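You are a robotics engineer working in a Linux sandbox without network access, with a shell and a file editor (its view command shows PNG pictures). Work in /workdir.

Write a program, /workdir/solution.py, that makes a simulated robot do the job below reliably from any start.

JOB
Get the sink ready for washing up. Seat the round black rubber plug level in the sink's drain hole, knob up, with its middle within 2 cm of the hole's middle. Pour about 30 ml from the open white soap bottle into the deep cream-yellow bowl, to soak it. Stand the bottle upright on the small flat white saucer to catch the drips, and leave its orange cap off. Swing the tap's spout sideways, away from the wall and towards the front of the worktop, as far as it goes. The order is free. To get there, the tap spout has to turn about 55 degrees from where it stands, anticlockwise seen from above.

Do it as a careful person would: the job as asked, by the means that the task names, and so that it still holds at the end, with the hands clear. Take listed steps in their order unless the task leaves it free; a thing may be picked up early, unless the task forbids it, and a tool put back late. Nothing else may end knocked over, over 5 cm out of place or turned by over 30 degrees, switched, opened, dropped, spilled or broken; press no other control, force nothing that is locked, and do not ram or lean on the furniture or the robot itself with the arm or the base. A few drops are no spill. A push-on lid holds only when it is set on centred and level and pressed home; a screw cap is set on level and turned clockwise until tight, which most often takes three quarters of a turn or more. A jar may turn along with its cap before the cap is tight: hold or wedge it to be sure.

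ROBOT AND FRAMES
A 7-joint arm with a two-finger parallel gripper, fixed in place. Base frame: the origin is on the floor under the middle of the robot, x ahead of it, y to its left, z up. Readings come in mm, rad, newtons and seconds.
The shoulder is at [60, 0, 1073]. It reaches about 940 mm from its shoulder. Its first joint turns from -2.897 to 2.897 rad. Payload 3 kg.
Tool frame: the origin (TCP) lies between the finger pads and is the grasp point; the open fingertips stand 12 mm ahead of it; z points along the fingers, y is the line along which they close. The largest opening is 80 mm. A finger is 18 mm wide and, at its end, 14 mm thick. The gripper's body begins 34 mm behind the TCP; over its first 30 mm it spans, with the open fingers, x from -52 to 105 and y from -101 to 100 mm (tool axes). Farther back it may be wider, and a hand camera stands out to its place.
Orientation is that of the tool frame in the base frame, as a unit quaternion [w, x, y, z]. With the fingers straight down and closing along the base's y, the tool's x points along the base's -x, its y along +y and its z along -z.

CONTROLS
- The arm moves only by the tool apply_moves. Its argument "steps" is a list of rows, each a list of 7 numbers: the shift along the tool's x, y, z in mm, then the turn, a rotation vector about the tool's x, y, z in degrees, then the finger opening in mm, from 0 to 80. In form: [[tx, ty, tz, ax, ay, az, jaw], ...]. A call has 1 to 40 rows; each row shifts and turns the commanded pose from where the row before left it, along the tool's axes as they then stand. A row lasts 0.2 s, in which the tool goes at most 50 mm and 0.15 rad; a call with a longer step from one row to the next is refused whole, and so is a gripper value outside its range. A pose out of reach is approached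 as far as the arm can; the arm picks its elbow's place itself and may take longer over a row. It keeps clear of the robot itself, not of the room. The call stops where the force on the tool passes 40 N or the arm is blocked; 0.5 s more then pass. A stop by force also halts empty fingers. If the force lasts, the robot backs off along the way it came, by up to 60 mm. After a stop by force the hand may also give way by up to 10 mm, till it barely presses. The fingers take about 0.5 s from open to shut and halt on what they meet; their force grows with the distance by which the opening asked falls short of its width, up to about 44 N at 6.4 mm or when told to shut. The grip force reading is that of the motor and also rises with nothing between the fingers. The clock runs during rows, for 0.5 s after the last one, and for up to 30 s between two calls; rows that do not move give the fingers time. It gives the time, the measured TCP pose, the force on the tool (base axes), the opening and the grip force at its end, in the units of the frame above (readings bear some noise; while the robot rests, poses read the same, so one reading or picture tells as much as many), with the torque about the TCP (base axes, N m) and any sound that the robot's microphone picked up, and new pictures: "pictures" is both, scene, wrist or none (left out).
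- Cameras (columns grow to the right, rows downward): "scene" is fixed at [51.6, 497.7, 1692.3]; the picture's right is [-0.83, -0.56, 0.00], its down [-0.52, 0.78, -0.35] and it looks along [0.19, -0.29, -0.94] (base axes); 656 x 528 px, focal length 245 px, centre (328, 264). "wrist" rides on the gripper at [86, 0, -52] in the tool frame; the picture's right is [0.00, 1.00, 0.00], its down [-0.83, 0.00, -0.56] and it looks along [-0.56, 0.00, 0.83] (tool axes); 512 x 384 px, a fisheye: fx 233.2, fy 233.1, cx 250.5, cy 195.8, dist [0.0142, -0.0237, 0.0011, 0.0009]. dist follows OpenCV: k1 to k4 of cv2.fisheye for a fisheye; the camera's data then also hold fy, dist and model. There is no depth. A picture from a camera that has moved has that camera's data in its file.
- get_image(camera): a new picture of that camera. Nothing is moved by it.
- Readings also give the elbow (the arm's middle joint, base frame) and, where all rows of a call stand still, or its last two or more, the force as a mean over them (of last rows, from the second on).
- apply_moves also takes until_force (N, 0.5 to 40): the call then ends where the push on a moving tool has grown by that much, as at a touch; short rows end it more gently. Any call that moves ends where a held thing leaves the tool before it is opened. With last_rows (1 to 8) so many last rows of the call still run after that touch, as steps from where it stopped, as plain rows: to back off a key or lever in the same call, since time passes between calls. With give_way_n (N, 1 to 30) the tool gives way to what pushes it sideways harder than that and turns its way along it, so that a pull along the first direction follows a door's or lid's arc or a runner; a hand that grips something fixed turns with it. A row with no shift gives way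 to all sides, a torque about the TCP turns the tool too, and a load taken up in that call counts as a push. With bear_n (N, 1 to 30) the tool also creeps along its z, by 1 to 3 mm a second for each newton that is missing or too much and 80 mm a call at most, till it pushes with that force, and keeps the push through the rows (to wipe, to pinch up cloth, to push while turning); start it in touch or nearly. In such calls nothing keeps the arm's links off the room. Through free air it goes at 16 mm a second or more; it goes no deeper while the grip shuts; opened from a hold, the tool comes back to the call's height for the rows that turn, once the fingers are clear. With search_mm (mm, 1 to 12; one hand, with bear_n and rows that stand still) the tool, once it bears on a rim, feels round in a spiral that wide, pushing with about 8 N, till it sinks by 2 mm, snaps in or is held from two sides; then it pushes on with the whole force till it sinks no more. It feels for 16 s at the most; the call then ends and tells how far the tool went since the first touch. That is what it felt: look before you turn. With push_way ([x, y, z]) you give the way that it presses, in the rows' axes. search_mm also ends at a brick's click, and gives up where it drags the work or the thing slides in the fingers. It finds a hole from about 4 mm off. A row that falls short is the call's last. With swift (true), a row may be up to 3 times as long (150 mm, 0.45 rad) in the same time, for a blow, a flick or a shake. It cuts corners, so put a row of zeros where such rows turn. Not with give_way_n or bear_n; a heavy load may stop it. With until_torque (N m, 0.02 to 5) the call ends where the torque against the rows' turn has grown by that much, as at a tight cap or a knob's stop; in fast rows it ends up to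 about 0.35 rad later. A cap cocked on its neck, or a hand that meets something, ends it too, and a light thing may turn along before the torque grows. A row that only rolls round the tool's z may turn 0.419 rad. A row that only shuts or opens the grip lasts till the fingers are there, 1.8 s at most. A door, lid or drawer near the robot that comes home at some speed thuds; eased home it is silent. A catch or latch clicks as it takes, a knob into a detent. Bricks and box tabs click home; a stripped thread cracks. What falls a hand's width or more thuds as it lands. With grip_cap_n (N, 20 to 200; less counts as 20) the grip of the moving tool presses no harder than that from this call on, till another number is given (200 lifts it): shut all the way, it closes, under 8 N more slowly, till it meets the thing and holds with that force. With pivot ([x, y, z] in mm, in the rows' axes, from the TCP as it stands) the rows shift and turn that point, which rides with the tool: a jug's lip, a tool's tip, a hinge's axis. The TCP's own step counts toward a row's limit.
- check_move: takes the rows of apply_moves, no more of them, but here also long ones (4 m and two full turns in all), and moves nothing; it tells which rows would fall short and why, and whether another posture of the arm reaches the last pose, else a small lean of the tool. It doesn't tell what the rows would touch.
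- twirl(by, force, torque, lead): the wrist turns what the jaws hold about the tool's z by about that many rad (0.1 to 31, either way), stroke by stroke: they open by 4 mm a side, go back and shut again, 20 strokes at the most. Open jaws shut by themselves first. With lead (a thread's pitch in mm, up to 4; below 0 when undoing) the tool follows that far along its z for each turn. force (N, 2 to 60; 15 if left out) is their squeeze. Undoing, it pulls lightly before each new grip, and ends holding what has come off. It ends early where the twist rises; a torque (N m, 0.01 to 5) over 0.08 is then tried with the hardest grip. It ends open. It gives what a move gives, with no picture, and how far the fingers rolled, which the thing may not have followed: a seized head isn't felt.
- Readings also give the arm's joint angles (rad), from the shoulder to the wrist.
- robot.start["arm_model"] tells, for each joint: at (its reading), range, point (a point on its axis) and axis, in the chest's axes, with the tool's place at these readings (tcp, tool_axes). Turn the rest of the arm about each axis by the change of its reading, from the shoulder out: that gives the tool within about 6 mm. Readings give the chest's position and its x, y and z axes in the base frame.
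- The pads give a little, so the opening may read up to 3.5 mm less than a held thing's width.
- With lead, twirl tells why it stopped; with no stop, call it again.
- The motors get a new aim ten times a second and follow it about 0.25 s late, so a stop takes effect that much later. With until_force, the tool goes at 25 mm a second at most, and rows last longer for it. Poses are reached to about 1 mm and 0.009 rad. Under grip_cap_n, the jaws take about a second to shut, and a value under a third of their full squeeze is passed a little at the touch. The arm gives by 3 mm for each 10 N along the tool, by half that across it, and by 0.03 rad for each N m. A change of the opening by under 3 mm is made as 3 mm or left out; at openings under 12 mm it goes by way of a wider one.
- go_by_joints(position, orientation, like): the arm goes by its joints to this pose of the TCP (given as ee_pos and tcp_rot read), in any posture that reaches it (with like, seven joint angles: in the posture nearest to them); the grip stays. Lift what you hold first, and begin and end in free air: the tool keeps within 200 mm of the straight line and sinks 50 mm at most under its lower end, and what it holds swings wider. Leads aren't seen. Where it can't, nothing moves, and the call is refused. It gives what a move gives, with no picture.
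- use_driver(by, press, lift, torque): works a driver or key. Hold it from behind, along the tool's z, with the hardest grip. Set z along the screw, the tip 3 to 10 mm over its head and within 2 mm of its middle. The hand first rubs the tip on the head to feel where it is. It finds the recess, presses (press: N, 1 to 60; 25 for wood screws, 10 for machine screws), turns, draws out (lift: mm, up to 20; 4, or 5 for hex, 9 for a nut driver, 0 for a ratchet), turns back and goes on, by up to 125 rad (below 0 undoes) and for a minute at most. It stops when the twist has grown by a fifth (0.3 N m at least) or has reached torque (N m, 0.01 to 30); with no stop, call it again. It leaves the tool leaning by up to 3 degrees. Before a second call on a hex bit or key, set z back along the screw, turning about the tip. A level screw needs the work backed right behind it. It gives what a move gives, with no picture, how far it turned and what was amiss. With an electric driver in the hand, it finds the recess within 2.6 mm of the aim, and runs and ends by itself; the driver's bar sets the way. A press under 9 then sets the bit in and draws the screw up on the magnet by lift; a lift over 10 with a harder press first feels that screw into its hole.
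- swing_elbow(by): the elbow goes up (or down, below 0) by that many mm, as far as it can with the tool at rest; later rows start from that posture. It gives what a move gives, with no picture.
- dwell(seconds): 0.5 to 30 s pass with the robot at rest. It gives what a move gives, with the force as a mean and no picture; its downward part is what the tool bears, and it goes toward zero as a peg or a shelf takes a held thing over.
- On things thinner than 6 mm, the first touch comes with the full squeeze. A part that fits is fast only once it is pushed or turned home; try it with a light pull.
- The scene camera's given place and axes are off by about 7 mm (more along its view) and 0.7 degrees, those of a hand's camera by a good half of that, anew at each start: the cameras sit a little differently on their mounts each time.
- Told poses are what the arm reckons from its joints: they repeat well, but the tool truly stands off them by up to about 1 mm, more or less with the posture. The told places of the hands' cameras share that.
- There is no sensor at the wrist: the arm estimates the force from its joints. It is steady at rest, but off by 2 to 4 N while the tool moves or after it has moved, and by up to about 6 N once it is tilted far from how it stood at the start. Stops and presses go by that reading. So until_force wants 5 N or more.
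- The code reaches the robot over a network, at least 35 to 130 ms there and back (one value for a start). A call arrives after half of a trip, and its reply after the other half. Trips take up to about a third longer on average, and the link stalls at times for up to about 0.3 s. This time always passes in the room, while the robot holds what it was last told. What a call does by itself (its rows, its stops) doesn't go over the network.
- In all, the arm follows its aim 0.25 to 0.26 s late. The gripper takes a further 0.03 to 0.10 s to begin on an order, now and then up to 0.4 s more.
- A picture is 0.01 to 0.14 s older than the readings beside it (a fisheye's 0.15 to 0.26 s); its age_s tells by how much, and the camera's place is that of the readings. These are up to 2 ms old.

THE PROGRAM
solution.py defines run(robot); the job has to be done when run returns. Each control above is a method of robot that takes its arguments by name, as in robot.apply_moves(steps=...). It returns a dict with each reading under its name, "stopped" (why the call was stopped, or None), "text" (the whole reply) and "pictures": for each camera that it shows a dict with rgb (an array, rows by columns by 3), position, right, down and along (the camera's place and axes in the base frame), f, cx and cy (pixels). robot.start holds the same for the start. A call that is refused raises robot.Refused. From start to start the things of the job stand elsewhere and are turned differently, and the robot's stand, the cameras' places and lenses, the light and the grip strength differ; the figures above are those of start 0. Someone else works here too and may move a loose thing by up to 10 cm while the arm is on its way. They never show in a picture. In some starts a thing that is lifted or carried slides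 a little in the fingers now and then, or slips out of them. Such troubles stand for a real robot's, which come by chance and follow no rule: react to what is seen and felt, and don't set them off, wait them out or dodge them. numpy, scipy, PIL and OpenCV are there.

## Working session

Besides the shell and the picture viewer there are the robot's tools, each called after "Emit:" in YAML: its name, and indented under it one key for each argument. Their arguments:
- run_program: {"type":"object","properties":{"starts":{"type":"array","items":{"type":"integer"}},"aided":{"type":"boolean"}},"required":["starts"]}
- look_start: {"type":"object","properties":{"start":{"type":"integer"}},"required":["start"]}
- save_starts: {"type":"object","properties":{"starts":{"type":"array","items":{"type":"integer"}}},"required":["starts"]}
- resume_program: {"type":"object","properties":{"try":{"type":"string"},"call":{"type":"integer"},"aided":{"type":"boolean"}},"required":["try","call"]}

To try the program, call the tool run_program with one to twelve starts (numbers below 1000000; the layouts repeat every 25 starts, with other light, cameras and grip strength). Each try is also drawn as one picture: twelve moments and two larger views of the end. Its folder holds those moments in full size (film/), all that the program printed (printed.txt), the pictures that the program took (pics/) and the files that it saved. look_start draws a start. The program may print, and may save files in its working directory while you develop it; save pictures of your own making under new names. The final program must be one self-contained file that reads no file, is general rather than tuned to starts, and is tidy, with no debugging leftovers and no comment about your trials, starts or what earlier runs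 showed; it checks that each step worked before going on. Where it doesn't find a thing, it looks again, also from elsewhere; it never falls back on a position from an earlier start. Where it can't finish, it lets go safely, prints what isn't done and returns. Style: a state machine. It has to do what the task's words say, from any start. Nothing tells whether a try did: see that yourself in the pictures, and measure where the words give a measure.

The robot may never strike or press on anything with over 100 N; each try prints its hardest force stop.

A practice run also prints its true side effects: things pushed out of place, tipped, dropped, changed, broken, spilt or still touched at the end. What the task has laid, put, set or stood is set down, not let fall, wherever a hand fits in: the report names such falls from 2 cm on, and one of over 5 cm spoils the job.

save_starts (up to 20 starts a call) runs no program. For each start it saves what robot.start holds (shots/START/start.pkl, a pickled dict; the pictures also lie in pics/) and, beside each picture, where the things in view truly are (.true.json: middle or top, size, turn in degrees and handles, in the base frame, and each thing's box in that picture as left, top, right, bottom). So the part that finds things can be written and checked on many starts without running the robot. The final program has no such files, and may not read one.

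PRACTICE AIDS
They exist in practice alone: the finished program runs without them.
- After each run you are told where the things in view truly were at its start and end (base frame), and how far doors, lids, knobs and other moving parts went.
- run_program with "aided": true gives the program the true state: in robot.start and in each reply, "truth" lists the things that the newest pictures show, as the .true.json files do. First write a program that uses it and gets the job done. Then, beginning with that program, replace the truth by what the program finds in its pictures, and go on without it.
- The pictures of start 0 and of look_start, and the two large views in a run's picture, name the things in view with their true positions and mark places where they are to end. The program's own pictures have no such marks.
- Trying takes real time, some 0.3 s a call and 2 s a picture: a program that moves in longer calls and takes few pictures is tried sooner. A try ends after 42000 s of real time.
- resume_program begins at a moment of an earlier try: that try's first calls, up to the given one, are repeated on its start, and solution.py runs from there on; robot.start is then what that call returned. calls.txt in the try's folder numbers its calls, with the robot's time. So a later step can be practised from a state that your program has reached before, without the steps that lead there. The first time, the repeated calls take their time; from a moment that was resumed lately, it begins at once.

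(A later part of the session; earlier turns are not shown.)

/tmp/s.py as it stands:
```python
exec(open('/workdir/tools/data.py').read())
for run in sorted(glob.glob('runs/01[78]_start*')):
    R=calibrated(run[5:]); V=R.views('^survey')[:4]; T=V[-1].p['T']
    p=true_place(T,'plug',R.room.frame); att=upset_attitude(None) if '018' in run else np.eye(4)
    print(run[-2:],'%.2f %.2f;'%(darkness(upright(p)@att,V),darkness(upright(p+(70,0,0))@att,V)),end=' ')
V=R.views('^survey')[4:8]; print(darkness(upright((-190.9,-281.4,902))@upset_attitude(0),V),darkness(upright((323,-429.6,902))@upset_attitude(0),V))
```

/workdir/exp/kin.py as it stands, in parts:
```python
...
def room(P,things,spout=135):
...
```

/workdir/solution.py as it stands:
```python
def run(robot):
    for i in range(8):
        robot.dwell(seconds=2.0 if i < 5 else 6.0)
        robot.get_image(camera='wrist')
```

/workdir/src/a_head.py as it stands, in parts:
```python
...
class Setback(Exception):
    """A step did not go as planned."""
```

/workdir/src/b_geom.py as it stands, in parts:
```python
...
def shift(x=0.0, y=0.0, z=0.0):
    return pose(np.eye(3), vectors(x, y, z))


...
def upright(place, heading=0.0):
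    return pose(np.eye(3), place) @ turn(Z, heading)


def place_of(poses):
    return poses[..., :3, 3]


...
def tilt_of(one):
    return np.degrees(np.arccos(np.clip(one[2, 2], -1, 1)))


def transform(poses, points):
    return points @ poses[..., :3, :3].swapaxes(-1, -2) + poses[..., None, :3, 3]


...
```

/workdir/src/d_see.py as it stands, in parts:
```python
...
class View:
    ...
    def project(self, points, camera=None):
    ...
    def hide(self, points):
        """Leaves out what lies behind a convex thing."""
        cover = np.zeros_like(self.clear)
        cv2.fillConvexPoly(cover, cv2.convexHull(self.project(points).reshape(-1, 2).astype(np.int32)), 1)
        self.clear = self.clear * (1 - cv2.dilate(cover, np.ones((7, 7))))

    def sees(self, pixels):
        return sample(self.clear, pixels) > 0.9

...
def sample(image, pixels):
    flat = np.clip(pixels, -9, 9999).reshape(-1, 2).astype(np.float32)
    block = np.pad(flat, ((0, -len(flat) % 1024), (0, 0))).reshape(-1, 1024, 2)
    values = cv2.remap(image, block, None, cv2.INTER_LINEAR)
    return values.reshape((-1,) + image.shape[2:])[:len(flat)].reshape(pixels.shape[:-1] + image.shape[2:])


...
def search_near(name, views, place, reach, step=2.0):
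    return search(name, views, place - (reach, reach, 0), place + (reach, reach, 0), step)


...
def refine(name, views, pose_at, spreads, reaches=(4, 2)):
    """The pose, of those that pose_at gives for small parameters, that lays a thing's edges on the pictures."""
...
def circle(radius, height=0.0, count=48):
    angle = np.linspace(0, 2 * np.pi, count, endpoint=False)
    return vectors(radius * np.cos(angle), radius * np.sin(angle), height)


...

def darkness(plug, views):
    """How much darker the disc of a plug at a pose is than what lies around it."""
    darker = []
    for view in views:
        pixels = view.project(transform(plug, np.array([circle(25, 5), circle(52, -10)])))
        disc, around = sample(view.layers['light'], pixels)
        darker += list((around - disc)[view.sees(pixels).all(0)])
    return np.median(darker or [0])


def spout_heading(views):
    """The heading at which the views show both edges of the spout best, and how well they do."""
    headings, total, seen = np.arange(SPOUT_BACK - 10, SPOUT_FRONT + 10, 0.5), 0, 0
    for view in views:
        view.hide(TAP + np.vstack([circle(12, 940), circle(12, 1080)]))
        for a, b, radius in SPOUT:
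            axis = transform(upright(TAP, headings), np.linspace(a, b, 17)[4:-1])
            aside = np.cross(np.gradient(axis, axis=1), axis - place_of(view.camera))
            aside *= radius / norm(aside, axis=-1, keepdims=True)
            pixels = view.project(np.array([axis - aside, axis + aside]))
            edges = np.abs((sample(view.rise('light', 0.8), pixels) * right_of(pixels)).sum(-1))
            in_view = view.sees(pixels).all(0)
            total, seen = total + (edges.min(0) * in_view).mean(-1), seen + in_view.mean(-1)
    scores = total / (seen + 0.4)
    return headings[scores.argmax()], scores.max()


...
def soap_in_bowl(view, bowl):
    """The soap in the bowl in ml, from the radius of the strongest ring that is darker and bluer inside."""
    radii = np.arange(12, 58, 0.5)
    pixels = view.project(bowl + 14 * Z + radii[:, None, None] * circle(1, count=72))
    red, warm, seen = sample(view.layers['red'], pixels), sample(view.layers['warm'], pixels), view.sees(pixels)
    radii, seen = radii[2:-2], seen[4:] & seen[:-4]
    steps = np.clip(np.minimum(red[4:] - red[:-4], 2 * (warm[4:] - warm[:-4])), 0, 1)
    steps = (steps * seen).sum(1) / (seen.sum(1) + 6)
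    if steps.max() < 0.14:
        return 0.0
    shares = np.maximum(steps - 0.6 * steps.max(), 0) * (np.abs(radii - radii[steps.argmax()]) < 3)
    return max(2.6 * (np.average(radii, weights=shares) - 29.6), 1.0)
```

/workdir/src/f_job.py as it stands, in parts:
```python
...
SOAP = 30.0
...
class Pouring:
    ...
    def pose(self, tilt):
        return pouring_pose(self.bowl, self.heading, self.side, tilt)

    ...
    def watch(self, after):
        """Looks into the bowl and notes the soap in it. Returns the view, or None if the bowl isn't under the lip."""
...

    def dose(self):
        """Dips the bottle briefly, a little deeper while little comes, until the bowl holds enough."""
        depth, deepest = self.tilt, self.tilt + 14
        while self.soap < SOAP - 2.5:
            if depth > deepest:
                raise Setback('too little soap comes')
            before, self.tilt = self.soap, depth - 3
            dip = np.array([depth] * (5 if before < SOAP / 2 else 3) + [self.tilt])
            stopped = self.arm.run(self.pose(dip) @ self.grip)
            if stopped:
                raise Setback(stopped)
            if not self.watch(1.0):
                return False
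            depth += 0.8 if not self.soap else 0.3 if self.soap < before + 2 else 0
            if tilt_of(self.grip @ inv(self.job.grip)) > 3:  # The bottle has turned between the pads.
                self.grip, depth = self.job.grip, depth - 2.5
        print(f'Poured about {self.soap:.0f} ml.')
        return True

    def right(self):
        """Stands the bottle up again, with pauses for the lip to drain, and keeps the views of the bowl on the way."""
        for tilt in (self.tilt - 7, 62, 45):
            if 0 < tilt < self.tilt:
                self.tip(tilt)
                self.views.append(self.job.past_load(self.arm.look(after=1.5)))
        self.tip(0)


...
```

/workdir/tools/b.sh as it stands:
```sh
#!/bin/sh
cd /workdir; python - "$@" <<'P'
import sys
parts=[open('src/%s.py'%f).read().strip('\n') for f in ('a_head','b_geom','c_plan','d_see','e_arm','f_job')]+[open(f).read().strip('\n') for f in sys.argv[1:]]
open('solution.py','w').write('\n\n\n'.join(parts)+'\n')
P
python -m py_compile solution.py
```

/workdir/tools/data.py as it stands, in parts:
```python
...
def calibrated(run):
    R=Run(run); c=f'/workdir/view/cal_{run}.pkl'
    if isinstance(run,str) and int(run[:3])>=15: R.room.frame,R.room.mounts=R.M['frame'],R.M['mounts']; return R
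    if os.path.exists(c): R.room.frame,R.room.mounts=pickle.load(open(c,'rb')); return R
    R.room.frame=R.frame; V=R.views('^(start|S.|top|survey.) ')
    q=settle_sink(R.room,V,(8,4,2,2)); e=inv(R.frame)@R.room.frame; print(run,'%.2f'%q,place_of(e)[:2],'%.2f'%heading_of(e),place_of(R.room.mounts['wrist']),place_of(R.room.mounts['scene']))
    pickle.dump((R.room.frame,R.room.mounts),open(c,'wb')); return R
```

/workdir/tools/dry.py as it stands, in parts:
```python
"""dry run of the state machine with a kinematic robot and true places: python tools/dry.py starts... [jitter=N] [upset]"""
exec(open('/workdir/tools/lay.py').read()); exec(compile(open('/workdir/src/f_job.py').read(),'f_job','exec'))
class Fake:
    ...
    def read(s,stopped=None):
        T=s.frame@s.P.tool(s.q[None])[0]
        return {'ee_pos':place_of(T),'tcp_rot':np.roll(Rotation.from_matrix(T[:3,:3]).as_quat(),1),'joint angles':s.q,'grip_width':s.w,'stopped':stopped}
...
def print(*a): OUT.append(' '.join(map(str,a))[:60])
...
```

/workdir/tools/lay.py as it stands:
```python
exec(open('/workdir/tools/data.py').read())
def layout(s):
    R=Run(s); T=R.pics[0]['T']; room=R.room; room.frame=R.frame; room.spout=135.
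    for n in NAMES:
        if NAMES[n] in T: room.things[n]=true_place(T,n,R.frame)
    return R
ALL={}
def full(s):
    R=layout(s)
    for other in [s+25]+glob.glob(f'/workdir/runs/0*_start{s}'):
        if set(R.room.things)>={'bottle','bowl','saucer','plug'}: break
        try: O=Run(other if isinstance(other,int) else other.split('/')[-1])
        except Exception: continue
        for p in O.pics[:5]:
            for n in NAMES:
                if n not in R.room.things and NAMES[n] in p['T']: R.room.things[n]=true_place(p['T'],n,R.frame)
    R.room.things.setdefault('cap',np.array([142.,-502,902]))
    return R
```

Emit:
resume_program:
  try: "023_start39"
  call: 136

```text
start 39: the program ran to its end; ended at 200 s after 16 calls; force stops 0; side effects: dish soap tipped; dish soap is still touched; picture: runs/024_start39/film.png
truly, at the start (base frame, mm): sink plug middle [409.0, 221.0, 915.0], turned 52.0 degrees; kitchen sink bowl top [294.0, 537.0, 749.0], turned -135.0 degrees; dish soap bottle middle [634.0, 278.0, 996.0], turned 106.0 degrees; yellow cereal bowl middle [536.0, 132.0, 932.0], turned -128.0 degrees; saucer middle [763.0, -70.0, 912.0], turned -80.0 degrees; tap spout middle [465.0, 537.0, 1085.0], turned to 20.0 degrees (shut -10.0, open 75.0); sink wall cupboard flap middle [335.0, 526.0, 1719.0], turned to 0.0 degrees (shut 0.0, open 88.0)
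truly, at the end (base frame, mm): sink plug middle [409.0, 221.0, 915.0], turned 52.0 degrees; kitchen sink bowl top [294.0, 537.0, 749.0], turned -135.0 degrees; dish soap bottle middle [535.0, 49.0, 1020.0], turned 171.0 degrees; yellow cereal bowl middle [536.0, 132.0, 932.0], turned -128.0 degrees; saucer middle [763.0, -70.0, 912.0], turned -80.0 degrees; tap spout middle [465.0, 537.0, 1085.0], turned to 20.0 degrees (shut -10.0, open 75.0); lid middle [749.0, 283.0, 910.0], turned -135.0 degrees; dishwasher program dial middle [617.0, -163.0, 760.0], turned to 0.0 degrees (shut 0.0, open 240.0); kitchen tap lever middle [536.0, 466.0, 1000.0], turned to -0.0 degrees (shut 0.0, open 28.0)
truly, parts that move: tap spout turns from -10 (shut) to 75 (open) degrees: 20 at the start, 20 to 20 on the way, 20 at the end; sink wall cupboard flap turns from 0 (shut) to 88 (open) degrees: 0 at the start, 0 to 0 on the way, 0 at the end; kitchen tap lever turns from 0 (shut) to 28 (open) degrees: -0 at the start, -0 to -0 on the way, -0 at the end; kettle lid turns from 0 (shut) to 80 (open) degrees: -0 at the start, -0 to -0 on the way, -0 at the end; dishwasher program dial turns from 0 (shut) to 240 (open) degrees: 0 at the start, 0 to 0 on the way, 0 at the end; kettle switch turns from 0 (shut) to 14 (open) degrees: 0 at the start, 0 to 0 on the way, 0 at the end
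```

```bash
cd /workdir && tools/b.sh && ls runs/024_start39/pics | head -30 && python - <<'E'
import glob,cv2,numpy as np
F=sorted(glob.glob('/workdir/runs/024_start39/pics/*wrist.png'))[-9:]
ims=[cv2.resize(cv2.imread(f)[:230,250:],None,fx=1.5,fy=1.5) for f in F]
while len(ims)%3: ims.append(ims[0]*0)
cv2.imwrite('/workdir/view/a.png',np.vstack([np.hstack(ims[i:i+3]) for i in range(0,len(ims),3)]))
E
```

```text
161_wrist.json
161_wrist.png
163_wrist.json
163_wrist.png
166_wrist.json
166_wrist.png
168_wrist.json
168_wrist.png
170_wrist.json
170_wrist.png
172_wrist.json
172_wrist.png
175_wrist.json
175_wrist.png
177_wrist.json
177_wrist.png
180_wrist.json
180_wrist.png
```

View /workdir/view/a.png

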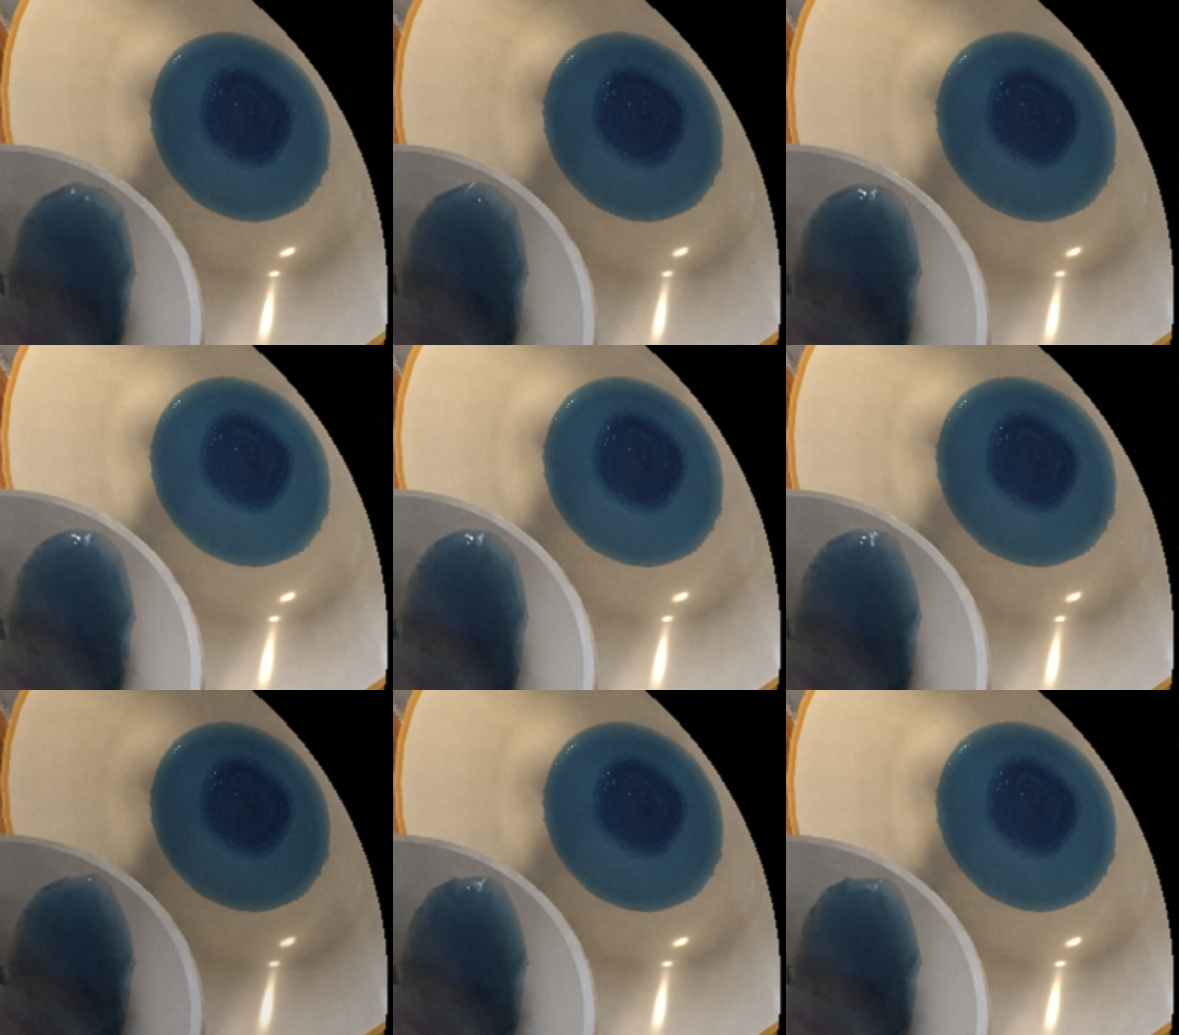

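```bash
cd /workdir && export OMP_NUM_THREADS=1 OPENBLAS_NUM_THREADS=1 && python - <<'E'
p='src/d_see.py'; s=open(p).read()
old=s[s.index("def darkness(plug, views):"):s.index("def spout_heading(")]
new='''def contrast(layer, rings, views):
    """How much a layer rises from an inner ring of points to an outer one."""
    steps = []
    for view in views:
        pixels = view.project(rings)
        inner, outer = sample(view.layers[layer], pixels)
        steps += list((outer - inner)[view.sees(pixels).all(0)])
    return np.median(steps or [0])


def darkness(plug, views):
    """How much darker the disc of a plug at a pose is than what lies around it."""
    return contrast('light', transform(plug, np.array([circle(25, 5), circle(52, -10)])), views)


'''
s=s.replace(old,new)
s=s.replace("""    return max(2.6 * (np.average(radii, weights=shares) - 29.6), 1.0)""",
"""    radius = np.average(radii, weights=shares)
    if contrast('warm', bowl + np.array([circle(radius - 9, 14), circle(radius + 4, 14)]), [view]) < 0.48:
        radius -= 4.2  # A pool that looks pale has a wide, thin fringe.
    return max(2.6 * (radius - 29.6), 1.0)""")
open(p,'w').write(s)
p='src/f_job.py'; s=open(p).read()
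old=s[s.index("    def dose(self):"):s.index("    def right(self):")]
new='''    def dose(self):
        """Dips the bottle briefly, a little deeper while little comes, until the bowl holds enough.

        The thick soap may heap up for some dips before the pool widens, so the yield of those dips is reckoned.
        """
        depth, deepest, heaped = self.tilt, self.tilt + 14, 0.0
        while self.soap < SOAP - 2.5 and self.soap + heaped < SOAP:
            if depth > deepest:
                raise Setback('too little soap comes')
            before, self.tilt = self.soap, depth - 3
            rows, portion = (5, 3.5) if before < SOAP / 2 else (3, 2.3)
            stopped = self.arm.run(self.pose(np.array([depth] * rows + [self.tilt])) @ self.grip)
            if stopped:
                raise Setback(stopped)
            if not self.watch(1.0):
                return False
            unchanged = self.soap < before + 2
            heaped = heaped + portion if unchanged and self.soap > 4 else 0.0
            depth += 0.3 * unchanged if self.soap else 0.8
            if tilt_of(self.grip @ inv(self.job.grip)) > 3:  # The bottle has turned between the pads.
                self.grip, depth, heaped = self.job.grip, depth - 2.5, heaped - 4 * portion
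        print(f'Poured about {self.soap + max(heaped, 0):.0f} ml.')
        return True

'''
s=s.replace(old,new); open(p,'w').write(s)
E
cat > /tmp/w10.py <<'E'
exec(open('/workdir/tools/data.py').read())
for run in sys.argv[1:]:
    R=calibrated(run)
    P=[p for p in R.pics if p['tag']=='pour' and p['cam']=='wrist']; o=[]
    for p in P[-14:]:
        b=inv(R.room.frame)@p['tool']@inv(p['grip'])
        if tilt_of(b)<70: continue
        v=R.view(p); v.hide(transform(b,np.vstack([circle(17, MOUTH_HEIGHT), circle(19, 171), circle(30, 125), circle(30)])))
        near=upright(search_near('bowl',[v],p['things']['bowl'],12,1.5)[0]); bowl=place_of(refine('bowl',[v],lambda x:near@shift(*x),[4,4,6]))
        o.append('%.0f'%soap_in_bowl(v,bowl))
    print(run,*o,flush=True)
E
(python /tmp/w10.py $(cd runs; ls -d 023* 020* 017_start5) > /tmp/a.txt &  python /tmp/w10.py $(cd runs; ls -d 022* 021_start26 021_start30 021_start36 021_start38) > /tmp/b.txt; wait); cat /tmp/a.txt /tmp/b.txt; tools/b.sh; awk 'length>120' solution.py; cat tools/dry.py | head -40
```

```text
017_start5 8 13 18 18 20 20 20 20 20 20 31 29
020_start25 1 3 11 19 18 19 23 23 23 23 29 28
020_start27 0 0 0 0 0 10 18 20 23 25 28 26
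020_start28 0 0 0 1 11 17 18 17 17 26 32 31
020_start31 0 2 5 7 9 9 9 9 9 9 32 30
020_start32 1 8 16 17 17 17 24 24 25 24 37 35
020_start33 0 0 14 6 18 22 16 17 25 26 31 30
020_start34 0 0 0 0 0 0 0 0 16 21 30 30
020_start35 1 1 10 9 10 18 18 18 24 24 28 27
020_start37 6 9 9 16 16 16 16 21 21 21 30 29
020_start40 0 0 0 0 15 20 21 23 23 23 33 32
020_start42 0 0 0 4 10 14 17 19 19 22 23 23
020_start44 1 4 4 7 15 15 15 15 15 15 32 30
023_start35 4 5 12 17 17 17 21 21 27 27 31 30
023_start36 0 0 3 4 10 16 16 16 16 17 29 25
023_start39 6 7 7 10 10 10 10 10 10 10 35 33
021_start26 5 18 21 21 21 21 21 21 21 21 32 31
021_start30 12 16 16 16 22 22 26 26 26 26 34 33
021_start36 0 0 0 0 2 6 6 6 6 25 28 27
021_start38 0 0 1 7 7 13 15 18 18 18 22 21
022_start35 0 0 5 13 18 18 18 18 27 27 32 30
022_start36 9 14 16 18 18 18 18 25 25 25 36 32
022_start39 0 0 0 1 11 17 17 20 20 26 31 28
022_start45 0 0 0 0 4 4 16 19 19 19 28 27
022_start46 0 5 13 17 17 17 23 26 25 26 32 31
022_start47 0 0 1 4 5 15 15 15 15 25 28 27
022_start48 0 2 6 5 16 18 21 21 21 21 29 28
022_start49 7 12 16 16 16 16 20 24 24 24 31 30
022_start50 4 7 13 17 18 18 18 24 25 25 32 30
022_start51 4 8 14 14 14 22 22 22 22 22 34 32
022_start52 0 3 8 15 18 18 19 23 23 23 28 27
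022_start53 1 5 5 17 16 19 19 25 25 25 31 30
"""dry run of the state machine with a kinematic robot and true places: python tools/dry.py starts... [jitter=N] [upset]"""
exec(open('/workdir/tools/lay.py').read()); exec(compile(open('/workdir/src/f_job.py').read(),'f_job','exec'))
class Fake:
    class Refused(Exception): pass
    def __init__(s,R):
        s.start=R.start; s.P=R.planner; s.frame=R.frame; s.q=np.array(R.start['joint angles']); s.w=80; s.t=0; s.least={}; s.tag=''
    def read(s,stopped=None):
        T=s.frame@s.P.tool(s.q[None])[0]
        return {'ee_pos':place_of(T),'tcp_rot':np.roll(Rotation.from_matrix(T[:3,:3]).as_quat(),1),'joint angles':s.q,'grip_width':s.w,'stopped':stopped}
    def note(s,qs,kind):
        j=s.job; g=j.planner.gaps(np.array(qs),s.w,'spout' if s.tag=='swing_spout' else j.name if s.tag!='survey' else None)[:,:-7].min()
        if j.sink_known and 'bottle' in j.things and g<s.least.get(kind,(99,))[0]: s.least[kind]=(round(g),s.tag)
    def apply_moves(s,steps,until_force=None):
        T=s.P.tool(s.q[None])[0]; qs=[]; stop=None; j=s.job
        for r in steps:
            T=T@pose(rotation_by(np.radians(r[3:6])),r[:3]); s.q=s.P.solve(T[None],s.q[None],6)[0][0]; qs.append(s.q); s.t+=.2
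            assert norm(r[:3])<=50 and np.radians(norm(r[3:6]))<=.15,r
            s.w=r[6] if r[6] else 22 if s.tag=='swing_spout' else j.plan.hold.width
            if until_force==7 and j.grip is not None:
                f=place_of(T@inv(j.grip)); g=763 if f[1]>-150 else 908 if f[1]<-600 else 902
                if f[2]<g+(25 if j.plan.hold is BY_RIM else 0): stop='touch'; break
            if until_force==12 and s.tag=='swing_spout' and np.degrees(np.arctan2(T[1,3]-TAP[1],T[0,3]-TAP[0]))%360>191: stop='touch'; break
        s.t+=.7; s.note(qs,'rows'); return s.read(stop)
    def go_by_joints(s,position,orientation,like):
        s.note(np.linspace(s.q,like,30),'joints'); s.q=np.array(like); s.t+=2; s.far=min(getattr(s,'far',0),s.P.tool(s.q[None])[0][0,3]); return s.read()
    def dwell(s,seconds): s.t+=seconds; return s.read()
class V0:
    def hide(s,p): pass
def dry(seed,jit=0,upset=False):
    R=full(seed%25); true=dict(R.room.things); rng=np.random.default_rng(seed)
    if jit:
        n=['bottle','plug','bowl','saucer'][seed//25%4]
        for _ in range(200):
            a=rng.uniform(0,6.3); p=true[n]+rng.uniform(40,100)*vectors(np.cos(a),np.sin(a),0)
            if R.room.distance(p+10*Z,n,np.inf)>OUTLINES[n][0][0]+3 and p[0]>FRONT+OUTLINES[n][0][0] and p[1]<-205: true[n]=p; break
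    if upset=='basin': true['plug']=vectors(*rng.uniform(-90,90,2),749)
    robot=Fake(R); job=robot.job=Job(robot); job.room.frame=R.frame; job.sink_known=True; log=[]; state={'u':2 if upset else 0}
    job.find_sink=lambda:job.survey; job.arm.look=lambda *a,**k:V0(); job.refind=lambda *a:True; job.check_grip=lambda *a:V0(); job.saucer_gone=lambda:False
    def find(name,views):
        if name=='spout': job.room.spout=job.room.spout or 135.
```

```bash
cd /workdir && export OMP_NUM_THREADS=1 OPENBLAS_NUM_THREADS=1 && python tools/dry.py 3 20 2>&1 | tail -4 | cut -c1-200; tools/b.sh; python - <<'E'
import ast,re
s=open('/workdir/solution.py').read(); t=ast.parse(s)
names=[n.name for n in ast.walk(t) if isinstance(n,(ast.FunctionDef,ast.ClassDef))]+[x.id for n in t.body if isinstance(n,ast.Assign) for tg in n.targets for x in ast.walk(tg) if isinstance(x,ast.Name)]
print('unused:',[n for n in names if len(re.findall(r'\b'+n+r'\b',s))<2])
print('longest',max(map(len,s.splitlines())),'lines',len(s.splitlines()), re.findall(r'open\(|truth|pickle|start\d',s))
E
grep -h "" runs/01[5-9]*/printed.txt runs/02*/printed.txt | grep -v "Poured\|All done" | sed 's/[0-9]\+/N/g' | sort | uniq -c | sort -rn | head -20 | cut -c1-140
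```

```text
3 BODY 14 KNOB 7 | {'joints': (56, 'survey'), 'rows': (22, 'seat_plug')} far -170 t 144 cpu 13 | All done.
20 NECK 11 BODY 14 KNOB 7 | {'rows': (22, 'seat_plug'), 'joints': (55, 'close_in')} far -227 t 164 cpu 16 | All done.
unused: []
longest 120 lines 1486 []
     31 Once more: the plug has been moved.
     27 The bottle has been moved.
     18 move_clear: no free way for the plug
      8 seat_plug: the drain isn't to be seen
      8 close_in: the plug is no longer where it was
      8 Not done: seating the plug
      7 swing_spout: stopped in row N: the force on the tool changed by as much as was asked; the commanded pose now l
      6 plan_grasp: no grasp of the plug is in reach
      5 swing_spout: the spout is out of reach
      5 grasp: the fingers have shut to N mm, which is not on the plug
      4 The plug has been moved.
      3 close_in: the plug has been moved
      2 swing_spout: the fingers have shut to N mm, which is not on the spout
      2 seat_plug: stopped in row N: the held thing left the tool; the commanded pose is now the measured one
      2 close_in: stopped in row N: the force on the tool changed by as much as was asked; the commanded pose now lies
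      2 Not done: swinging the spout to the front
      1 seat_plug: the plug isn't seen to sit level in the drain
      1 seat_plug: the plug doesn't sit level in the drain
      1 press [N.N, N.N, N.N] -N.N [  N.N   N.N N. ]
      1 pour: the bottle has slipped
```

Emit:
run_program:
  starts: [100,101,102,103,104,105,106,107,108,109,110,111]

```text
start 100: the program ran to its end; ended at 425 s after 270 calls; force stops 0; side effects: none; picture: runs/025_start100/film.png
truly, at the start (base frame, mm): sink plug middle [419.0, 446.0, 915.0], turned -13.0 degrees; kitchen sink bowl top [223.0, 608.0, 749.0], turned -135.0 degrees; dish soap bottle middle [552.0, 311.0, 996.0], turned 132.0 degrees; yellow cereal bowl middle [442.0, 234.0, 932.0], turned -136.0 degrees; saucer middle [722.0, 33.0, 912.0], turned -152.0 degrees; tap spout middle [395.0, 608.0, 1085.0], turned to 20.0 degrees (shut -10.0, open 75.0); sink wall cupboard flap middle [265.0, 596.0, 1719.0], turned to 0.0 degrees (shut 0.0, open 88.0)
truly, at the end (base frame, mm): sink plug middle [223.0, 609.0, 777.0], turned 140.0 degrees; kitchen sink bowl top [223.0, 608.0, 749.0], turned -135.0 degrees; dish soap bottle middle [721.0, 36.0, 1002.0], turned 84.0 degrees; yellow cereal bowl middle [442.0, 234.0, 932.0], turned -136.0 degrees; saucer middle [722.0, 33.0, 912.0], turned -152.0 degrees; tap spout middle [427.0, 545.0, 1085.0], turned to 75.0 degrees (shut -10.0, open 75.0); kitchen tap lever middle [465.0, 537.0, 1000.0], turned to -0.0 degrees (shut 0.0, open 28.0); lid middle [679.0, 354.0, 910.0], turned -135.0 degrees
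truly, parts that move: tap spout turns from -10 (shut) to 75 (open) degrees: 20 at the start, 19.5 to 75 on the way, 75 at the end; sink wall cupboard flap turns from 0 (shut) to 88 (open) degrees: 0 at the start, 0 to 0 on the way, 0 at the end; kitchen tap lever turns from 0 (shut) to 28 (open) degrees: -0 at the start, -0 to -0 on the way, -0 at the end; kettle lid turns from 0 (shut) to 80 (open) degrees: -0 at the start, -0 to -0 on the way, -0 at the end; kettle switch turns from 0 (shut) to 14 (open) degrees: 0 at the start, 0 to 0 on the way, 0 at the end; dishwasher program dial turns from 0 (shut) to 240 (open) degrees: 0 at the start, 0 to 0 on the way, 0 at the end; sink cupboard door turns from 0 (shut) to 95 (open) degrees: 0 at the start, 0 to 0 on the way, 0 at the end
Poured about 30 ml.
close_in: the plug is no longer where it was
All done.

start 101: the program ran to its end; ended at 305 s after 234 calls; force stops 0; side effects: none; picture: runs/025_start101/film.png
truly, at the start (base frame, mm): sink plug middle [335.0, 324.0, 915.0], turned -60.0 degrees; kitchen sink bowl top [223.0, 608.0, 749.0], turned -135.0 degrees; dish soap bottle middle [550.0, 484.0, 996.0], turned 104.0 degrees; yellow cereal bowl middle [478.0, 192.0, 932.0], turned -106.0 degrees; saucer middle [629.0, -33.0, 912.0], turned -154.0 degrees; tap spout middle [395.0, 608.0, 1085.0], turned to 20.0 degrees (shut -10.0, open 75.0)
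truly, at the end (base frame, mm): sink plug middle [223.0, 608.0, 776.0], turned -29.0 degrees; kitchen sink bowl top [223.0, 608.0, 749.0], turned -135.0 degrees; dish soap bottle middle [622.0, -34.0, 1002.0], turned 66.0 degrees; yellow cereal bowl middle [478.0, 192.0, 932.0], turned -106.0 degrees; saucer middle [629.0, -33.0, 912.0], turned -154.0 degrees; tap spout middle [427.0, 545.0, 1085.0], turned to 75.0 degrees (shut -10.0, open 75.0); kitchen tap lever middle [465.0, 537.0, 1000.0], turned to -0.0 degrees (shut 0.0, open 28.0); lid middle [679.0, 354.0, 910.0], turned -135.0 degrees
truly, parts that move: tap spout turns from -10 (shut) to 75 (open) degrees: 20 at the start, 20 to 75 on the way, 75 at the end; kitchen tap lever turns from 0 (shut) to 28 (open) degrees: -0 at the start, -0 to -0 on the way, -0 at the end; kettle lid turns from 0 (shut) to 80 (open) degrees: -0 at the start, -0 to -0 on the way, -0 at the end; kettle switch turns from 0 (shut) to 14 (open) degrees: 0 at the start, 0 to 0 on the way, 0 at the end; dishwasher program dial turns from 0 (shut) to 240 (open) degrees: 0 at the start, 0 to 0 on the way, 0 at the end
Poured about 28 ml.
Once more: the plug has been moved.
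All done.

start 102: the program ran to its end; ended at 454 s after 328 calls; force stops 0; side effects: none; picture: runs/025_start102/film.png
truly, at the start (base frame, mm): sink plug middle [432.0, 532.0, 915.0], turned 61.0 degrees; kitchen sink bowl top [223.0, 679.0, 749.0], turned -135.0 degrees; dish soap bottle middle [573.0, 521.0, 996.0], turned 51.0 degrees; yellow cereal bowl middle [431.0, 303.0, 932.0], turned 162.0 degrees; saucer middle [669.0, 33.0, 912.0], turned 152.0 degrees; tap spout middle [395.0, 678.0, 1085.0], turned to 20.0 degrees (shut -10.0, open 75.0)
truly, at the end (base frame, mm): sink plug middle [234.0, 686.0, 774.0], turned -29.0 degrees; kitchen sink bowl top [223.0, 679.0, 749.0], turned -135.0 degrees; dish soap bottle middle [666.0, 35.0, 1002.0], turned 35.0 degrees; yellow cereal bowl middle [431.0, 303.0, 932.0], turned 162.0 degrees; saucer middle [669.0, 33.0, 912.0], turned 152.0 degrees; tap spout middle [427.0, 615.0, 1085.0], turned to 75.0 degrees (shut -10.0, open 75.0); kitchen tap lever middle [465.0, 607.0, 1000.0], turned to -0.0 degrees (shut 0.0, open 28.0); lid middle [679.0, 424.0, 910.0], turned -135.0 degrees
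truly, parts that move: tap spout turns from -10 (shut) to 75 (open) degrees: 20 at the start, 19 to 75 on the way, 75 at the end; kitchen tap lever turns from 0 (shut) to 28 (open) degrees: -0 at the start, -0 to -0 on the way, -0 at the end; kettle lid turns from 0 (shut) to 80 (open) degrees: -0 at the start, -0 to -0 on the way, -0 at the end; kettle switch turns from 0 (shut) to 14 (open) degrees: 0 at the start, 0 to 0 on the way, 0 at the end
Poured about 30 ml.
Once more: the plug has been moved.
plan_grasp: no grasp of the plug is in reach
Once more: the plug has been moved.
seat_plug: the plug isn't seen to sit level in the drain
All done.

start 103: the program ran to its end; ended at 319 s after 228 calls; force stops 0; side effects: none; picture: runs/025_start103/film.png
truly, at the start (base frame, mm): sink plug middle [559.0, -175.0, 915.0], turned -135.0 degrees; kitchen sink bowl top [638.0, 122.0, 749.0], turned -180.0 degrees; dish soap bottle middle [693.0, -360.0, 996.0], turned -51.0 degrees; yellow cereal bowl middle [550.0, -370.0, 932.0], turned 180.0 degrees; saucer middle [516.0, -793.0, 912.0], turned -122.0 degrees; tap spout middle [759.0, 1.0, 1085.0], turned to 20.0 degrees (shut -10.0, open 75.0)
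truly, at the end (base frame, mm): sink plug middle [637.0, 122.0, 777.0], turned 135.0 degrees; kitchen sink bowl top [638.0, 122.0, 749.0], turned -180.0 degrees; dish soap bottle middle [519.0, -795.0, 1002.0], turned -75.0 degrees; yellow cereal bowl middle [550.0, -370.0, 932.0], turned -180.0 degrees; saucer middle [516.0, -793.0, 912.0], turned -122.0 degrees; tap spout middle [737.0, -67.0, 1085.0], turned to 75.0 degrees (shut -10.0, open 75.0); kitchen tap lever middle [758.0, -100.0, 1000.0], turned to -0.0 degrees (shut 0.0, open 28.0); lid middle [780.0, -380.0, 910.0], turned -180.0 degrees
truly, parts that move: tap spout turns from -10 (shut) to 75 (open) degrees: 20 at the start, 19.1 to 75 on the way, 75 at the end; kitchen tap lever turns from 0 (shut) to 28 (open) degrees: -0 at the start, -0 to -0 on the way, -0 at the end; kettle lid turns from 0 (shut) to 80 (open) degrees: -0 at the start, -0 to -0 on the way, -0 at the end; dishwasher program dial turns from 0 (shut) to 240 (open) degrees: 0 at the start, 0 to 0 on the way, 0 at the end; kettle switch turns from 0 (shut) to 14 (open) degrees: 0 at the start, 0 to 0 on the way, 0 at the end; hob power key slides from 0 (shut) to 2 (open) mm: -0 at the start, -0 to -0 on the way, -0 at the end; hob minus key slides from 0 (shut) to 2 (open) mm: -0 at the start, -0 to -0 on the way, -0 at the end; sink cupboard door turns from 0 (shut) to 95 (open) degrees: 0 at the start, 0 to 0 on the way, 0 at the end
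Poured about 28 ml.
All done.

start 104: the program ran to its end; ended at 370 s after 272 calls; force stops 0; side effects: none; picture: runs/025_start104/film.png
truly, at the start (base frame, mm): sink plug middle [477.0, 312.0, 915.0], turned 142.0 degrees; kitchen sink bowl top [223.0, 537.0, 749.0], turned -135.0 degrees; dish soap bottle middle [515.0, 461.0, 996.0], turned 164.0 degrees; yellow cereal bowl middle [523.0, 122.0, 932.0], turned -176.0 degrees; saucer middle [797.0, -26.0, 912.0], turned -132.0 degrees; tap spout middle [395.0, 537.0, 1085.0], turned to 20.0 degrees (shut -10.0, open 75.0)
truly, at the end (base frame, mm): sink plug middle [223.0, 537.0, 776.0], turned 0.0 degrees; kitchen sink bowl top [223.0, 537.0, 749.0], turned -135.0 degrees; dish soap bottle middle [791.0, -23.0, 1002.0], turned 104.0 degrees; yellow cereal bowl middle [523.0, 122.0, 932.0], turned -176.0 degrees; saucer middle [797.0, -26.0, 912.0], turned -132.0 degrees; tap spout middle [427.0, 474.0, 1085.0], turned to 75.0 degrees (shut -10.0, open 75.0); kitchen tap lever middle [465.0, 466.0, 1000.0], turned to -0.0 degrees (shut 0.0, open 28.0); lid middle [679.0, 283.0, 910.0], turned -135.0 degrees
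truly, parts that move: tap spout turns from -10 (shut) to 75 (open) degrees: 20 at the start, 18.5 to 75 on the way, 75 at the end; kitchen tap lever turns from 0 (shut) to 28 (open) degrees: -0 at the start, -0 to -0 on the way, -0 at the end; kettle lid turns from 0 (shut) to 80 (open) degrees: -0 at the start, -0 to -0 on the way, -0 at the end; kettle switch turns from 0 (shut) to 14 (open) degrees: 0 at the start, 0 to 0 on the way, 0 at the end; dishwasher program dial turns from 0 (shut) to 240 (open) degrees: 0 at the start, 0 to 0 on the way, 0 at the end; sink cupboard door turns from 0 (shut) to 95 (open) degrees: 0 at the start, 0 to 0 on the way, 0 at the end
Poured about 31 ml.
All done.

start 105: the program ran to its end; ended at 291 s after 222 calls; force stops 0; side effects: none; picture: runs/025_start105/film.png
truly, at the start (base frame, mm): sink plug middle [242.0, 533.0, 915.0], turned 33.0 degrees; kitchen sink bowl top [82.0, 750.0, 749.0], turned -135.0 degrees; dish soap bottle middle [483.0, 538.0, 996.0], turned 41.0 degrees; yellow cereal bowl middle [397.0, 368.0, 932.0], turned 123.0 degrees; saucer middle [610.0, 103.0, 912.0], turned -162.0 degrees; tap spout middle [253.0, 749.0, 1085.0], turned to 20.0 degrees (shut -10.0, open 75.0)
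truly, at the end (base frame, mm): sink plug middle [82.0, 749.0, 777.0], turned -32.0 degrees; kitchen sink bowl top [82.0, 750.0, 749.0], turned -135.0 degrees; yellow cereal bowl middle [397.0, 368.0, 932.0], turned 123.0 degrees; tap spout middle [286.0, 686.0, 1085.0], turned to 75.0 degrees (shut -10.0, open 75.0); kitchen tap lever middle [324.0, 678.0, 1000.0], turned to -0.0 degrees (shut 0.0, open 28.0); lid middle [537.0, 495.0, 910.0], turned -135.0 degrees
truly, parts that move: tap spout turns from -10 (shut) to 75 (open) degrees: 20 at the start, 20 to 75 on the way, 75 at the end; kitchen tap lever turns from 0 (shut) to 28 (open) degrees: -0 at the start, -0 to -0 on the way, -0 at the end; kettle lid turns from 0 (shut) to 80 (open) degrees: -0 at the start, -0 to -0 on the way, -0 at the end; kettle switch turns from 0 (shut) to 14 (open) degrees: 0 at the start, 0 to 0 on the way, 0 at the end
Poured about 28 ml.
All done.

start 106: the program ran to its end; ended at 300 s after 229 calls; force stops 0; side effects: none; picture: runs/025_start106/film.png
truly, at the start (base frame, mm): sink plug middle [606.0, 42.0, 915.0], turned -22.0 degrees; kitchen sink bowl top [588.0, 372.0, 749.0], turned -180.0 degrees; dish soap bottle middle [729.0, 47.0, 996.0], turned 129.0 degrees; yellow cereal bowl middle [598.0, -116.0, 932.0], turned -57.0 degrees; saucer middle [577.0, -538.0, 912.0], turned -71.0 degrees; tap spout middle [709.0, 251.0, 1085.0], turned to 20.0 degrees (shut -10.0, open 75.0); kitchen tap lever middle [708.0, 150.0, 1000.0], turned to -0.0 degrees (shut 0.0, open 28.0)
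truly, at the end (base frame, mm): sink plug middle [588.0, 372.0, 777.0], turned -112.0 degrees; kitchen sink bowl top [588.0, 372.0, 749.0], turned -180.0 degrees; dish soap bottle middle [576.0, -534.0, 1002.0], turned 60.0 degrees; yellow cereal bowl middle [598.0, -116.0, 932.0], turned -57.0 degrees; saucer middle [577.0, -538.0, 912.0], turned -71.0 degrees; tap spout middle [687.0, 183.0, 1085.0], turned to 75.0 degrees (shut -10.0, open 75.0); kitchen tap lever middle [708.0, 150.0, 1000.0], turned to -0.0 degrees (shut 0.0, open 28.0); lid middle [730.0, -130.0, 910.0], turned -180.0 degrees
truly, parts that move: tap spout turns from -10 (shut) to 75 (open) degrees: 20 at the start, 19.6 to 75 on the way, 75 at the end; kitchen tap lever turns from 0 (shut) to 28 (open) degrees: -0 at the start, -0 to -0 on the way, -0 at the end; kettle lid turns from 0 (shut) to 80 (open) degrees: -0 at the start, -0 to -0 on the way, -0 at the end; kettle switch turns from 0 (shut) to 14 (open) degrees: 0 at the start, 0 to 0 on the way, 0 at the end; sink cupboard door turns from 0 (shut) to 95 (open) degrees: 0 at the start, 0 to 0 on the way, 0 at the end
Poured about 32 ml.
All done.

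start 107: the program ran to its end; ended at 299 s after 223 calls; force stops 0; side effects: none; picture: runs/025_start107/film.png
truly, at the start (base frame, mm): sink plug middle [318.0, -496.0, 915.0], turned 149.0 degrees; kitchen sink bowl top [608.0, -436.0, 749.0], turned 135.0 degrees; dish soap bottle middle [400.0, -806.0, 996.0], turned 116.0 degrees; yellow cereal bowl middle [205.0, -745.0, 932.0], turned -125.0 degrees; saucer middle [61.0, -919.0, 912.0], turned 15.0 degrees; tap spout middle [608.0, -607.0, 1085.0], turned to 20.0 degrees (shut -10.0, open 75.0)
truly, at the end (base frame, mm): sink plug middle [610.0, -435.0, 776.0], turned 105.0 degrees; kitchen sink bowl top [608.0, -436.0, 749.0], turned 135.0 degrees; dish soap bottle middle [60.0, -921.0, 1002.0], turned 85.0 degrees; yellow cereal bowl middle [205.0, -745.0, 932.0], turned -124.0 degrees; saucer middle [61.0, -919.0, 912.0], turned 15.0 degrees; tap spout middle [545.0, -640.0, 1085.0], turned to 75.0 degrees (shut -10.0, open 75.0); kitchen tap lever middle [537.0, -678.0, 1000.0], turned to -0.0 degrees (shut 0.0, open 28.0); lid middle [354.0, -891.0, 910.0], turned 135.0 degrees
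truly, parts that move: tap spout turns from -10 (shut) to 75 (open) degrees: 20 at the start, 20 to 75 on the way, 75 at the end; kitchen tap lever turns from 0 (shut) to 28 (open) degrees: -0 at the start, -0 to -0 on the way, -0 at the end; kettle lid turns from 0 (shut) to 80 (open) degrees: -0 at the start, -0 to -0 on the way, -0 at the end; kettle switch turns from 0 (shut) to 14 (open) degrees: 0 at the start, 0 to 0 on the way, 0 at the end; sink cupboard door turns from 0 (shut) to 95 (open) degrees: 0 at the start, 0 to 0 on the way, 0 at the end
Poured about 29 ml.
All done.

start 108: the program ran to its end; ended at 515 s after 393 calls; force stops 0; side effects: none; picture: runs/025_start108/film.png
truly, at the start (base frame, mm): sink plug middle [660.0, 424.0, 915.0], turned -76.0 degrees; kitchen sink bowl top [435.0, 537.0, 749.0], turned -135.0 degrees; dish soap bottle middle [759.0, 316.0, 996.0], turned -5.0 degrees; yellow cereal bowl middle [645.0, 231.0, 932.0], turned 48.0 degrees; saucer middle [831.0, -3.0, 912.0], turned 131.0 degrees; tap spout middle [607.0, 537.0, 1085.0], turned to 20.0 degrees (shut -10.0, open 75.0)
truly, at the end (base frame, mm): sink plug middle [435.0, 538.0, 776.0], turned -76.0 degrees; kitchen sink bowl top [435.0, 537.0, 749.0], turned -135.0 degrees; dish soap bottle middle [824.0, 1.0, 1002.0], turned -30.0 degrees; yellow cereal bowl middle [645.0, 231.0, 932.0], turned 48.0 degrees; saucer middle [831.0, -3.0, 912.0], turned 131.0 degrees; tap spout middle [639.0, 474.0, 1085.0], turned to 75.0 degrees (shut -10.0, open 75.0); kitchen tap lever middle [677.0, 466.0, 1000.0], turned to -0.0 degrees (shut 0.0, open 28.0); lid middle [891.0, 283.0, 910.0], turned -135.0 degrees
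truly, parts that move: tap spout turns from -10 (shut) to 75 (open) degrees: 20 at the start, 20 to 75 on the way, 75 at the end; kitchen tap lever turns from 0 (shut) to 28 (open) degrees: -0 at the start, -0 to -0 on the way, -0 at the end; kettle lid turns from 0 (shut) to 80 (open) degrees: -0 at the start, -0 to -0 on the way, -0 at the end; kettle switch turns from 0 (shut) to 14 (open) degrees: 0 at the start, 0 to 0 on the way, 0 at the end
pour: too little soap comes
Poured about 31 ml.
All done.

start 109: the program ran to its end; ended at 302 s after 225 calls; force stops 0; side effects: none; picture: runs/025_start109/film.png
truly, at the start (base frame, mm): sink plug middle [495.0, -288.0, 915.0], turned 162.0 degrees; kitchen sink bowl top [638.0, 72.0, 749.0], turned 180.0 degrees; dish soap bottle middle [564.0, -175.0, 996.0], turned 46.0 degrees; yellow cereal bowl middle [641.0, -423.0, 932.0], turned -176.0 degrees; saucer middle [483.0, -781.0, 912.0], turned -63.0 degrees; tap spout middle [759.0, -50.0, 1085.0], turned to 20.0 degrees (shut -10.0, open 75.0); sink wall cupboard flap middle [659.0, 34.0, 1719.0], turned to 0.0 degrees (shut 0.0, open 88.0)
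truly, at the end (base frame, mm): sink plug middle [638.0, 73.0, 777.0], turned 64.0 degrees; kitchen sink bowl top [638.0, 72.0, 749.0], turned 180.0 degrees; dish soap bottle middle [486.0, -779.0, 1002.0], turned -58.0 degrees; yellow cereal bowl middle [641.0, -423.0, 932.0], turned -176.0 degrees; saucer middle [483.0, -781.0, 912.0], turned -63.0 degrees; tap spout middle [737.0, -117.0, 1085.0], turned to 75.0 degrees (shut -10.0, open 75.0); kitchen tap lever middle [758.0, -150.0, 1000.0], turned to -0.0 degrees (shut 0.0, open 28.0); lid middle [780.0, -430.0, 910.0], turned 180.0 degrees
truly, parts that move: tap spout turns from -10 (shut) to 75 (open) degrees: 20 at the start, 19.7 to 75 on the way, 75 at the end; sink wall cupboard flap turns from 0 (shut) to 88 (open) degrees: 0 at the start, 0 to 0 on the way, 0 at the end; kitchen tap lever turns from 0 (shut) to 28 (open) degrees: -0 at the start, -0 to -0 on the way, -0 at the end; kettle lid turns from 0 (shut) to 80 (open) degrees: -0 at the start, -0 to -0 on the way, -0 at the end; kettle switch turns from 0 (shut) to 14 (open) degrees: 0 at the start, 0 to 0 on the way, 0 at the end; hob power key slides from 0 (shut) to 2 (open) mm: -0 at the start, -0 to -0 on the way, -0 at the end; hob minus key slides from 0 (shut) to 2 (open) mm: -0 at the start, -0 to -0 on the way, -0 at the end; sink cupboard door turns from 0 (shut) to 95 (open) degrees: 0 at the start, 0 to 0 on the way, 0 at the end
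Poured about 30 ml.
All done.

start 110: the program ran to its end; ended at 1068 s after 488 calls; force stops 0; side effects: none; picture: runs/025_start110/film.png
truly, at the start (base frame, mm): sink plug middle [284.0, 414.0, 915.0], turned 125.0 degrees; kitchen sink bowl top [153.0, 679.0, 749.0], turned -135.0 degrees; dish soap bottle middle [542.0, 508.0, 996.0], turned 103.0 degrees; yellow cereal bowl middle [458.0, 317.0, 932.0], turned -63.0 degrees; saucer middle [591.0, 52.0, 912.0], turned -26.0 degrees; tap spout middle [324.0, 678.0, 1085.0], turned to 20.0 degrees (shut -10.0, open 75.0)
truly, at the end (base frame, mm): sink plug middle [284.0, 414.0, 915.0], turned 125.0 degrees; kitchen sink bowl top [153.0, 679.0, 749.0], turned -135.0 degrees; dish soap bottle middle [588.0, 54.0, 1002.0], turned 117.0 degrees; yellow cereal bowl middle [458.0, 317.0, 932.0], turned -62.0 degrees; saucer middle [591.0, 52.0, 912.0], turned -26.0 degrees; tap spout middle [357.0, 615.0, 1085.0], turned to 75.0 degrees (shut -10.0, open 75.0); kitchen tap lever middle [395.0, 607.0, 1000.0], turned to -0.0 degrees (shut 0.0, open 28.0); lid middle [608.0, 424.0, 910.0], turned -135.0 degrees
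truly, parts that move: tap spout turns from -10 (shut) to 75 (open) degrees: 20 at the start, 19.1 to 75 on the way, 75 at the end; kitchen tap lever turns from 0 (shut) to 28 (open) degrees: -0 at the start, -0 to -0 on the way, -0 at the end; kettle lid turns from 0 (shut) to 80 (open) degrees: -0 at the start, -0 to -0 on the way, -0 at the end; kettle switch turns from 0 (shut) to 14 (open) degrees: 0 at the start, 0 to 0 on the way, 0 at the end; dishwasher program dial turns from 0 (shut) to 240 (open) degrees: 0 at the start, 0 to 0 on the way, 0 at the end
Poured about 30 ml.
grasp: the fingers have shut to 0 mm, which is not on the plug
grasp: the fingers have shut to 0 mm, which is not on the plug
grasp: the fingers have shut to 0 mm, which is not on the plug
grasp: the fingers have shut to 0 mm, which is not on the plug
grasp: the fingers have shut to 0 mm, which is not on the plug
grasp: the fingers have shut to 0 mm, which is not on the plug
grasp: the fingers have shut to 0 mm, which is not on the plug
grasp: the fingers have shut to 0 mm, which is not on the plug
Not done: seating the plug

start 111: the program ran to its end; ended at 302 s after 223 calls; force stops 0; side effects: none; picture: runs/025_start111/film.png
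truly, at the start (base frame, mm): sink plug middle [429.0, 313.0, 915.0], turned -64.0 degrees; kitchen sink bowl top [365.0, 608.0, 749.0], turned -135.0 degrees; dish soap bottle middle [715.0, 326.0, 996.0], turned -25.0 degrees; yellow cereal bowl middle [552.0, 231.0, 932.0], turned -41.0 degrees; saucer middle [897.0, -130.0, 912.0], turned -177.0 degrees; tap spout middle [536.0, 608.0, 1085.0], turned to 20.0 degrees (shut -10.0, open 75.0); sink wall cupboard flap middle [406.0, 596.0, 1719.0], turned to 0.0 degrees (shut 0.0, open 88.0)
truly, at the end (base frame, mm): sink plug middle [366.0, 608.0, 777.0], turned -49.0 degrees; kitchen sink bowl top [365.0, 608.0, 749.0], turned -135.0 degrees; dish soap bottle middle [894.0, -127.0, 1002.0], turned -78.0 degrees; yellow cereal bowl middle [552.0, 231.0, 932.0], turned -41.0 degrees; saucer middle [897.0, -130.0, 912.0], turned -177.0 degrees; tap spout middle [569.0, 545.0, 1085.0], turned to 75.0 degrees (shut -10.0, open 75.0); kitchen tap lever middle [607.0, 537.0, 1000.0], turned to -0.0 degrees (shut 0.0, open 28.0); lid middle [820.0, 354.0, 910.0], turned -135.0 degrees
truly, parts that move: tap spout turns from -10 (shut) to 75 (open) degrees: 20 at the start, 20 to 75 on the way, 75 at the end; sink wall cupboard flap turns from 0 (shut) to 88 (open) degrees: 0 at the start, 0 to 0 on the way, 0 at the end; kitchen tap lever turns from 0 (shut) to 28 (open) degrees: -0 at the start, -0 to -0 on the way, -0 at the end; kettle lid turns from 0 (shut) to 80 (open) degrees: -0 at the start, -0 to -0 on the way, -0 at the end; kettle switch turns from 0 (shut) to 14 (open) degrees: 0 at the start, 0 to 0 on the way, 0 at the end; hob power key slides from 0 (shut) to 2 (open) mm: -0 at the start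, -0 to -0 on the way, -0 at the end; hob minus key slides from 0 (shut) to 2 (open) mm: -0 at the start, -0 to -0 on the way, -0 at the end; hob plus key slides from 0 (shut) to 2 (open) mm: -0 at the start, -0 to -0 on the way, -0 at the end
Poured about 30 ml.
All done.
```

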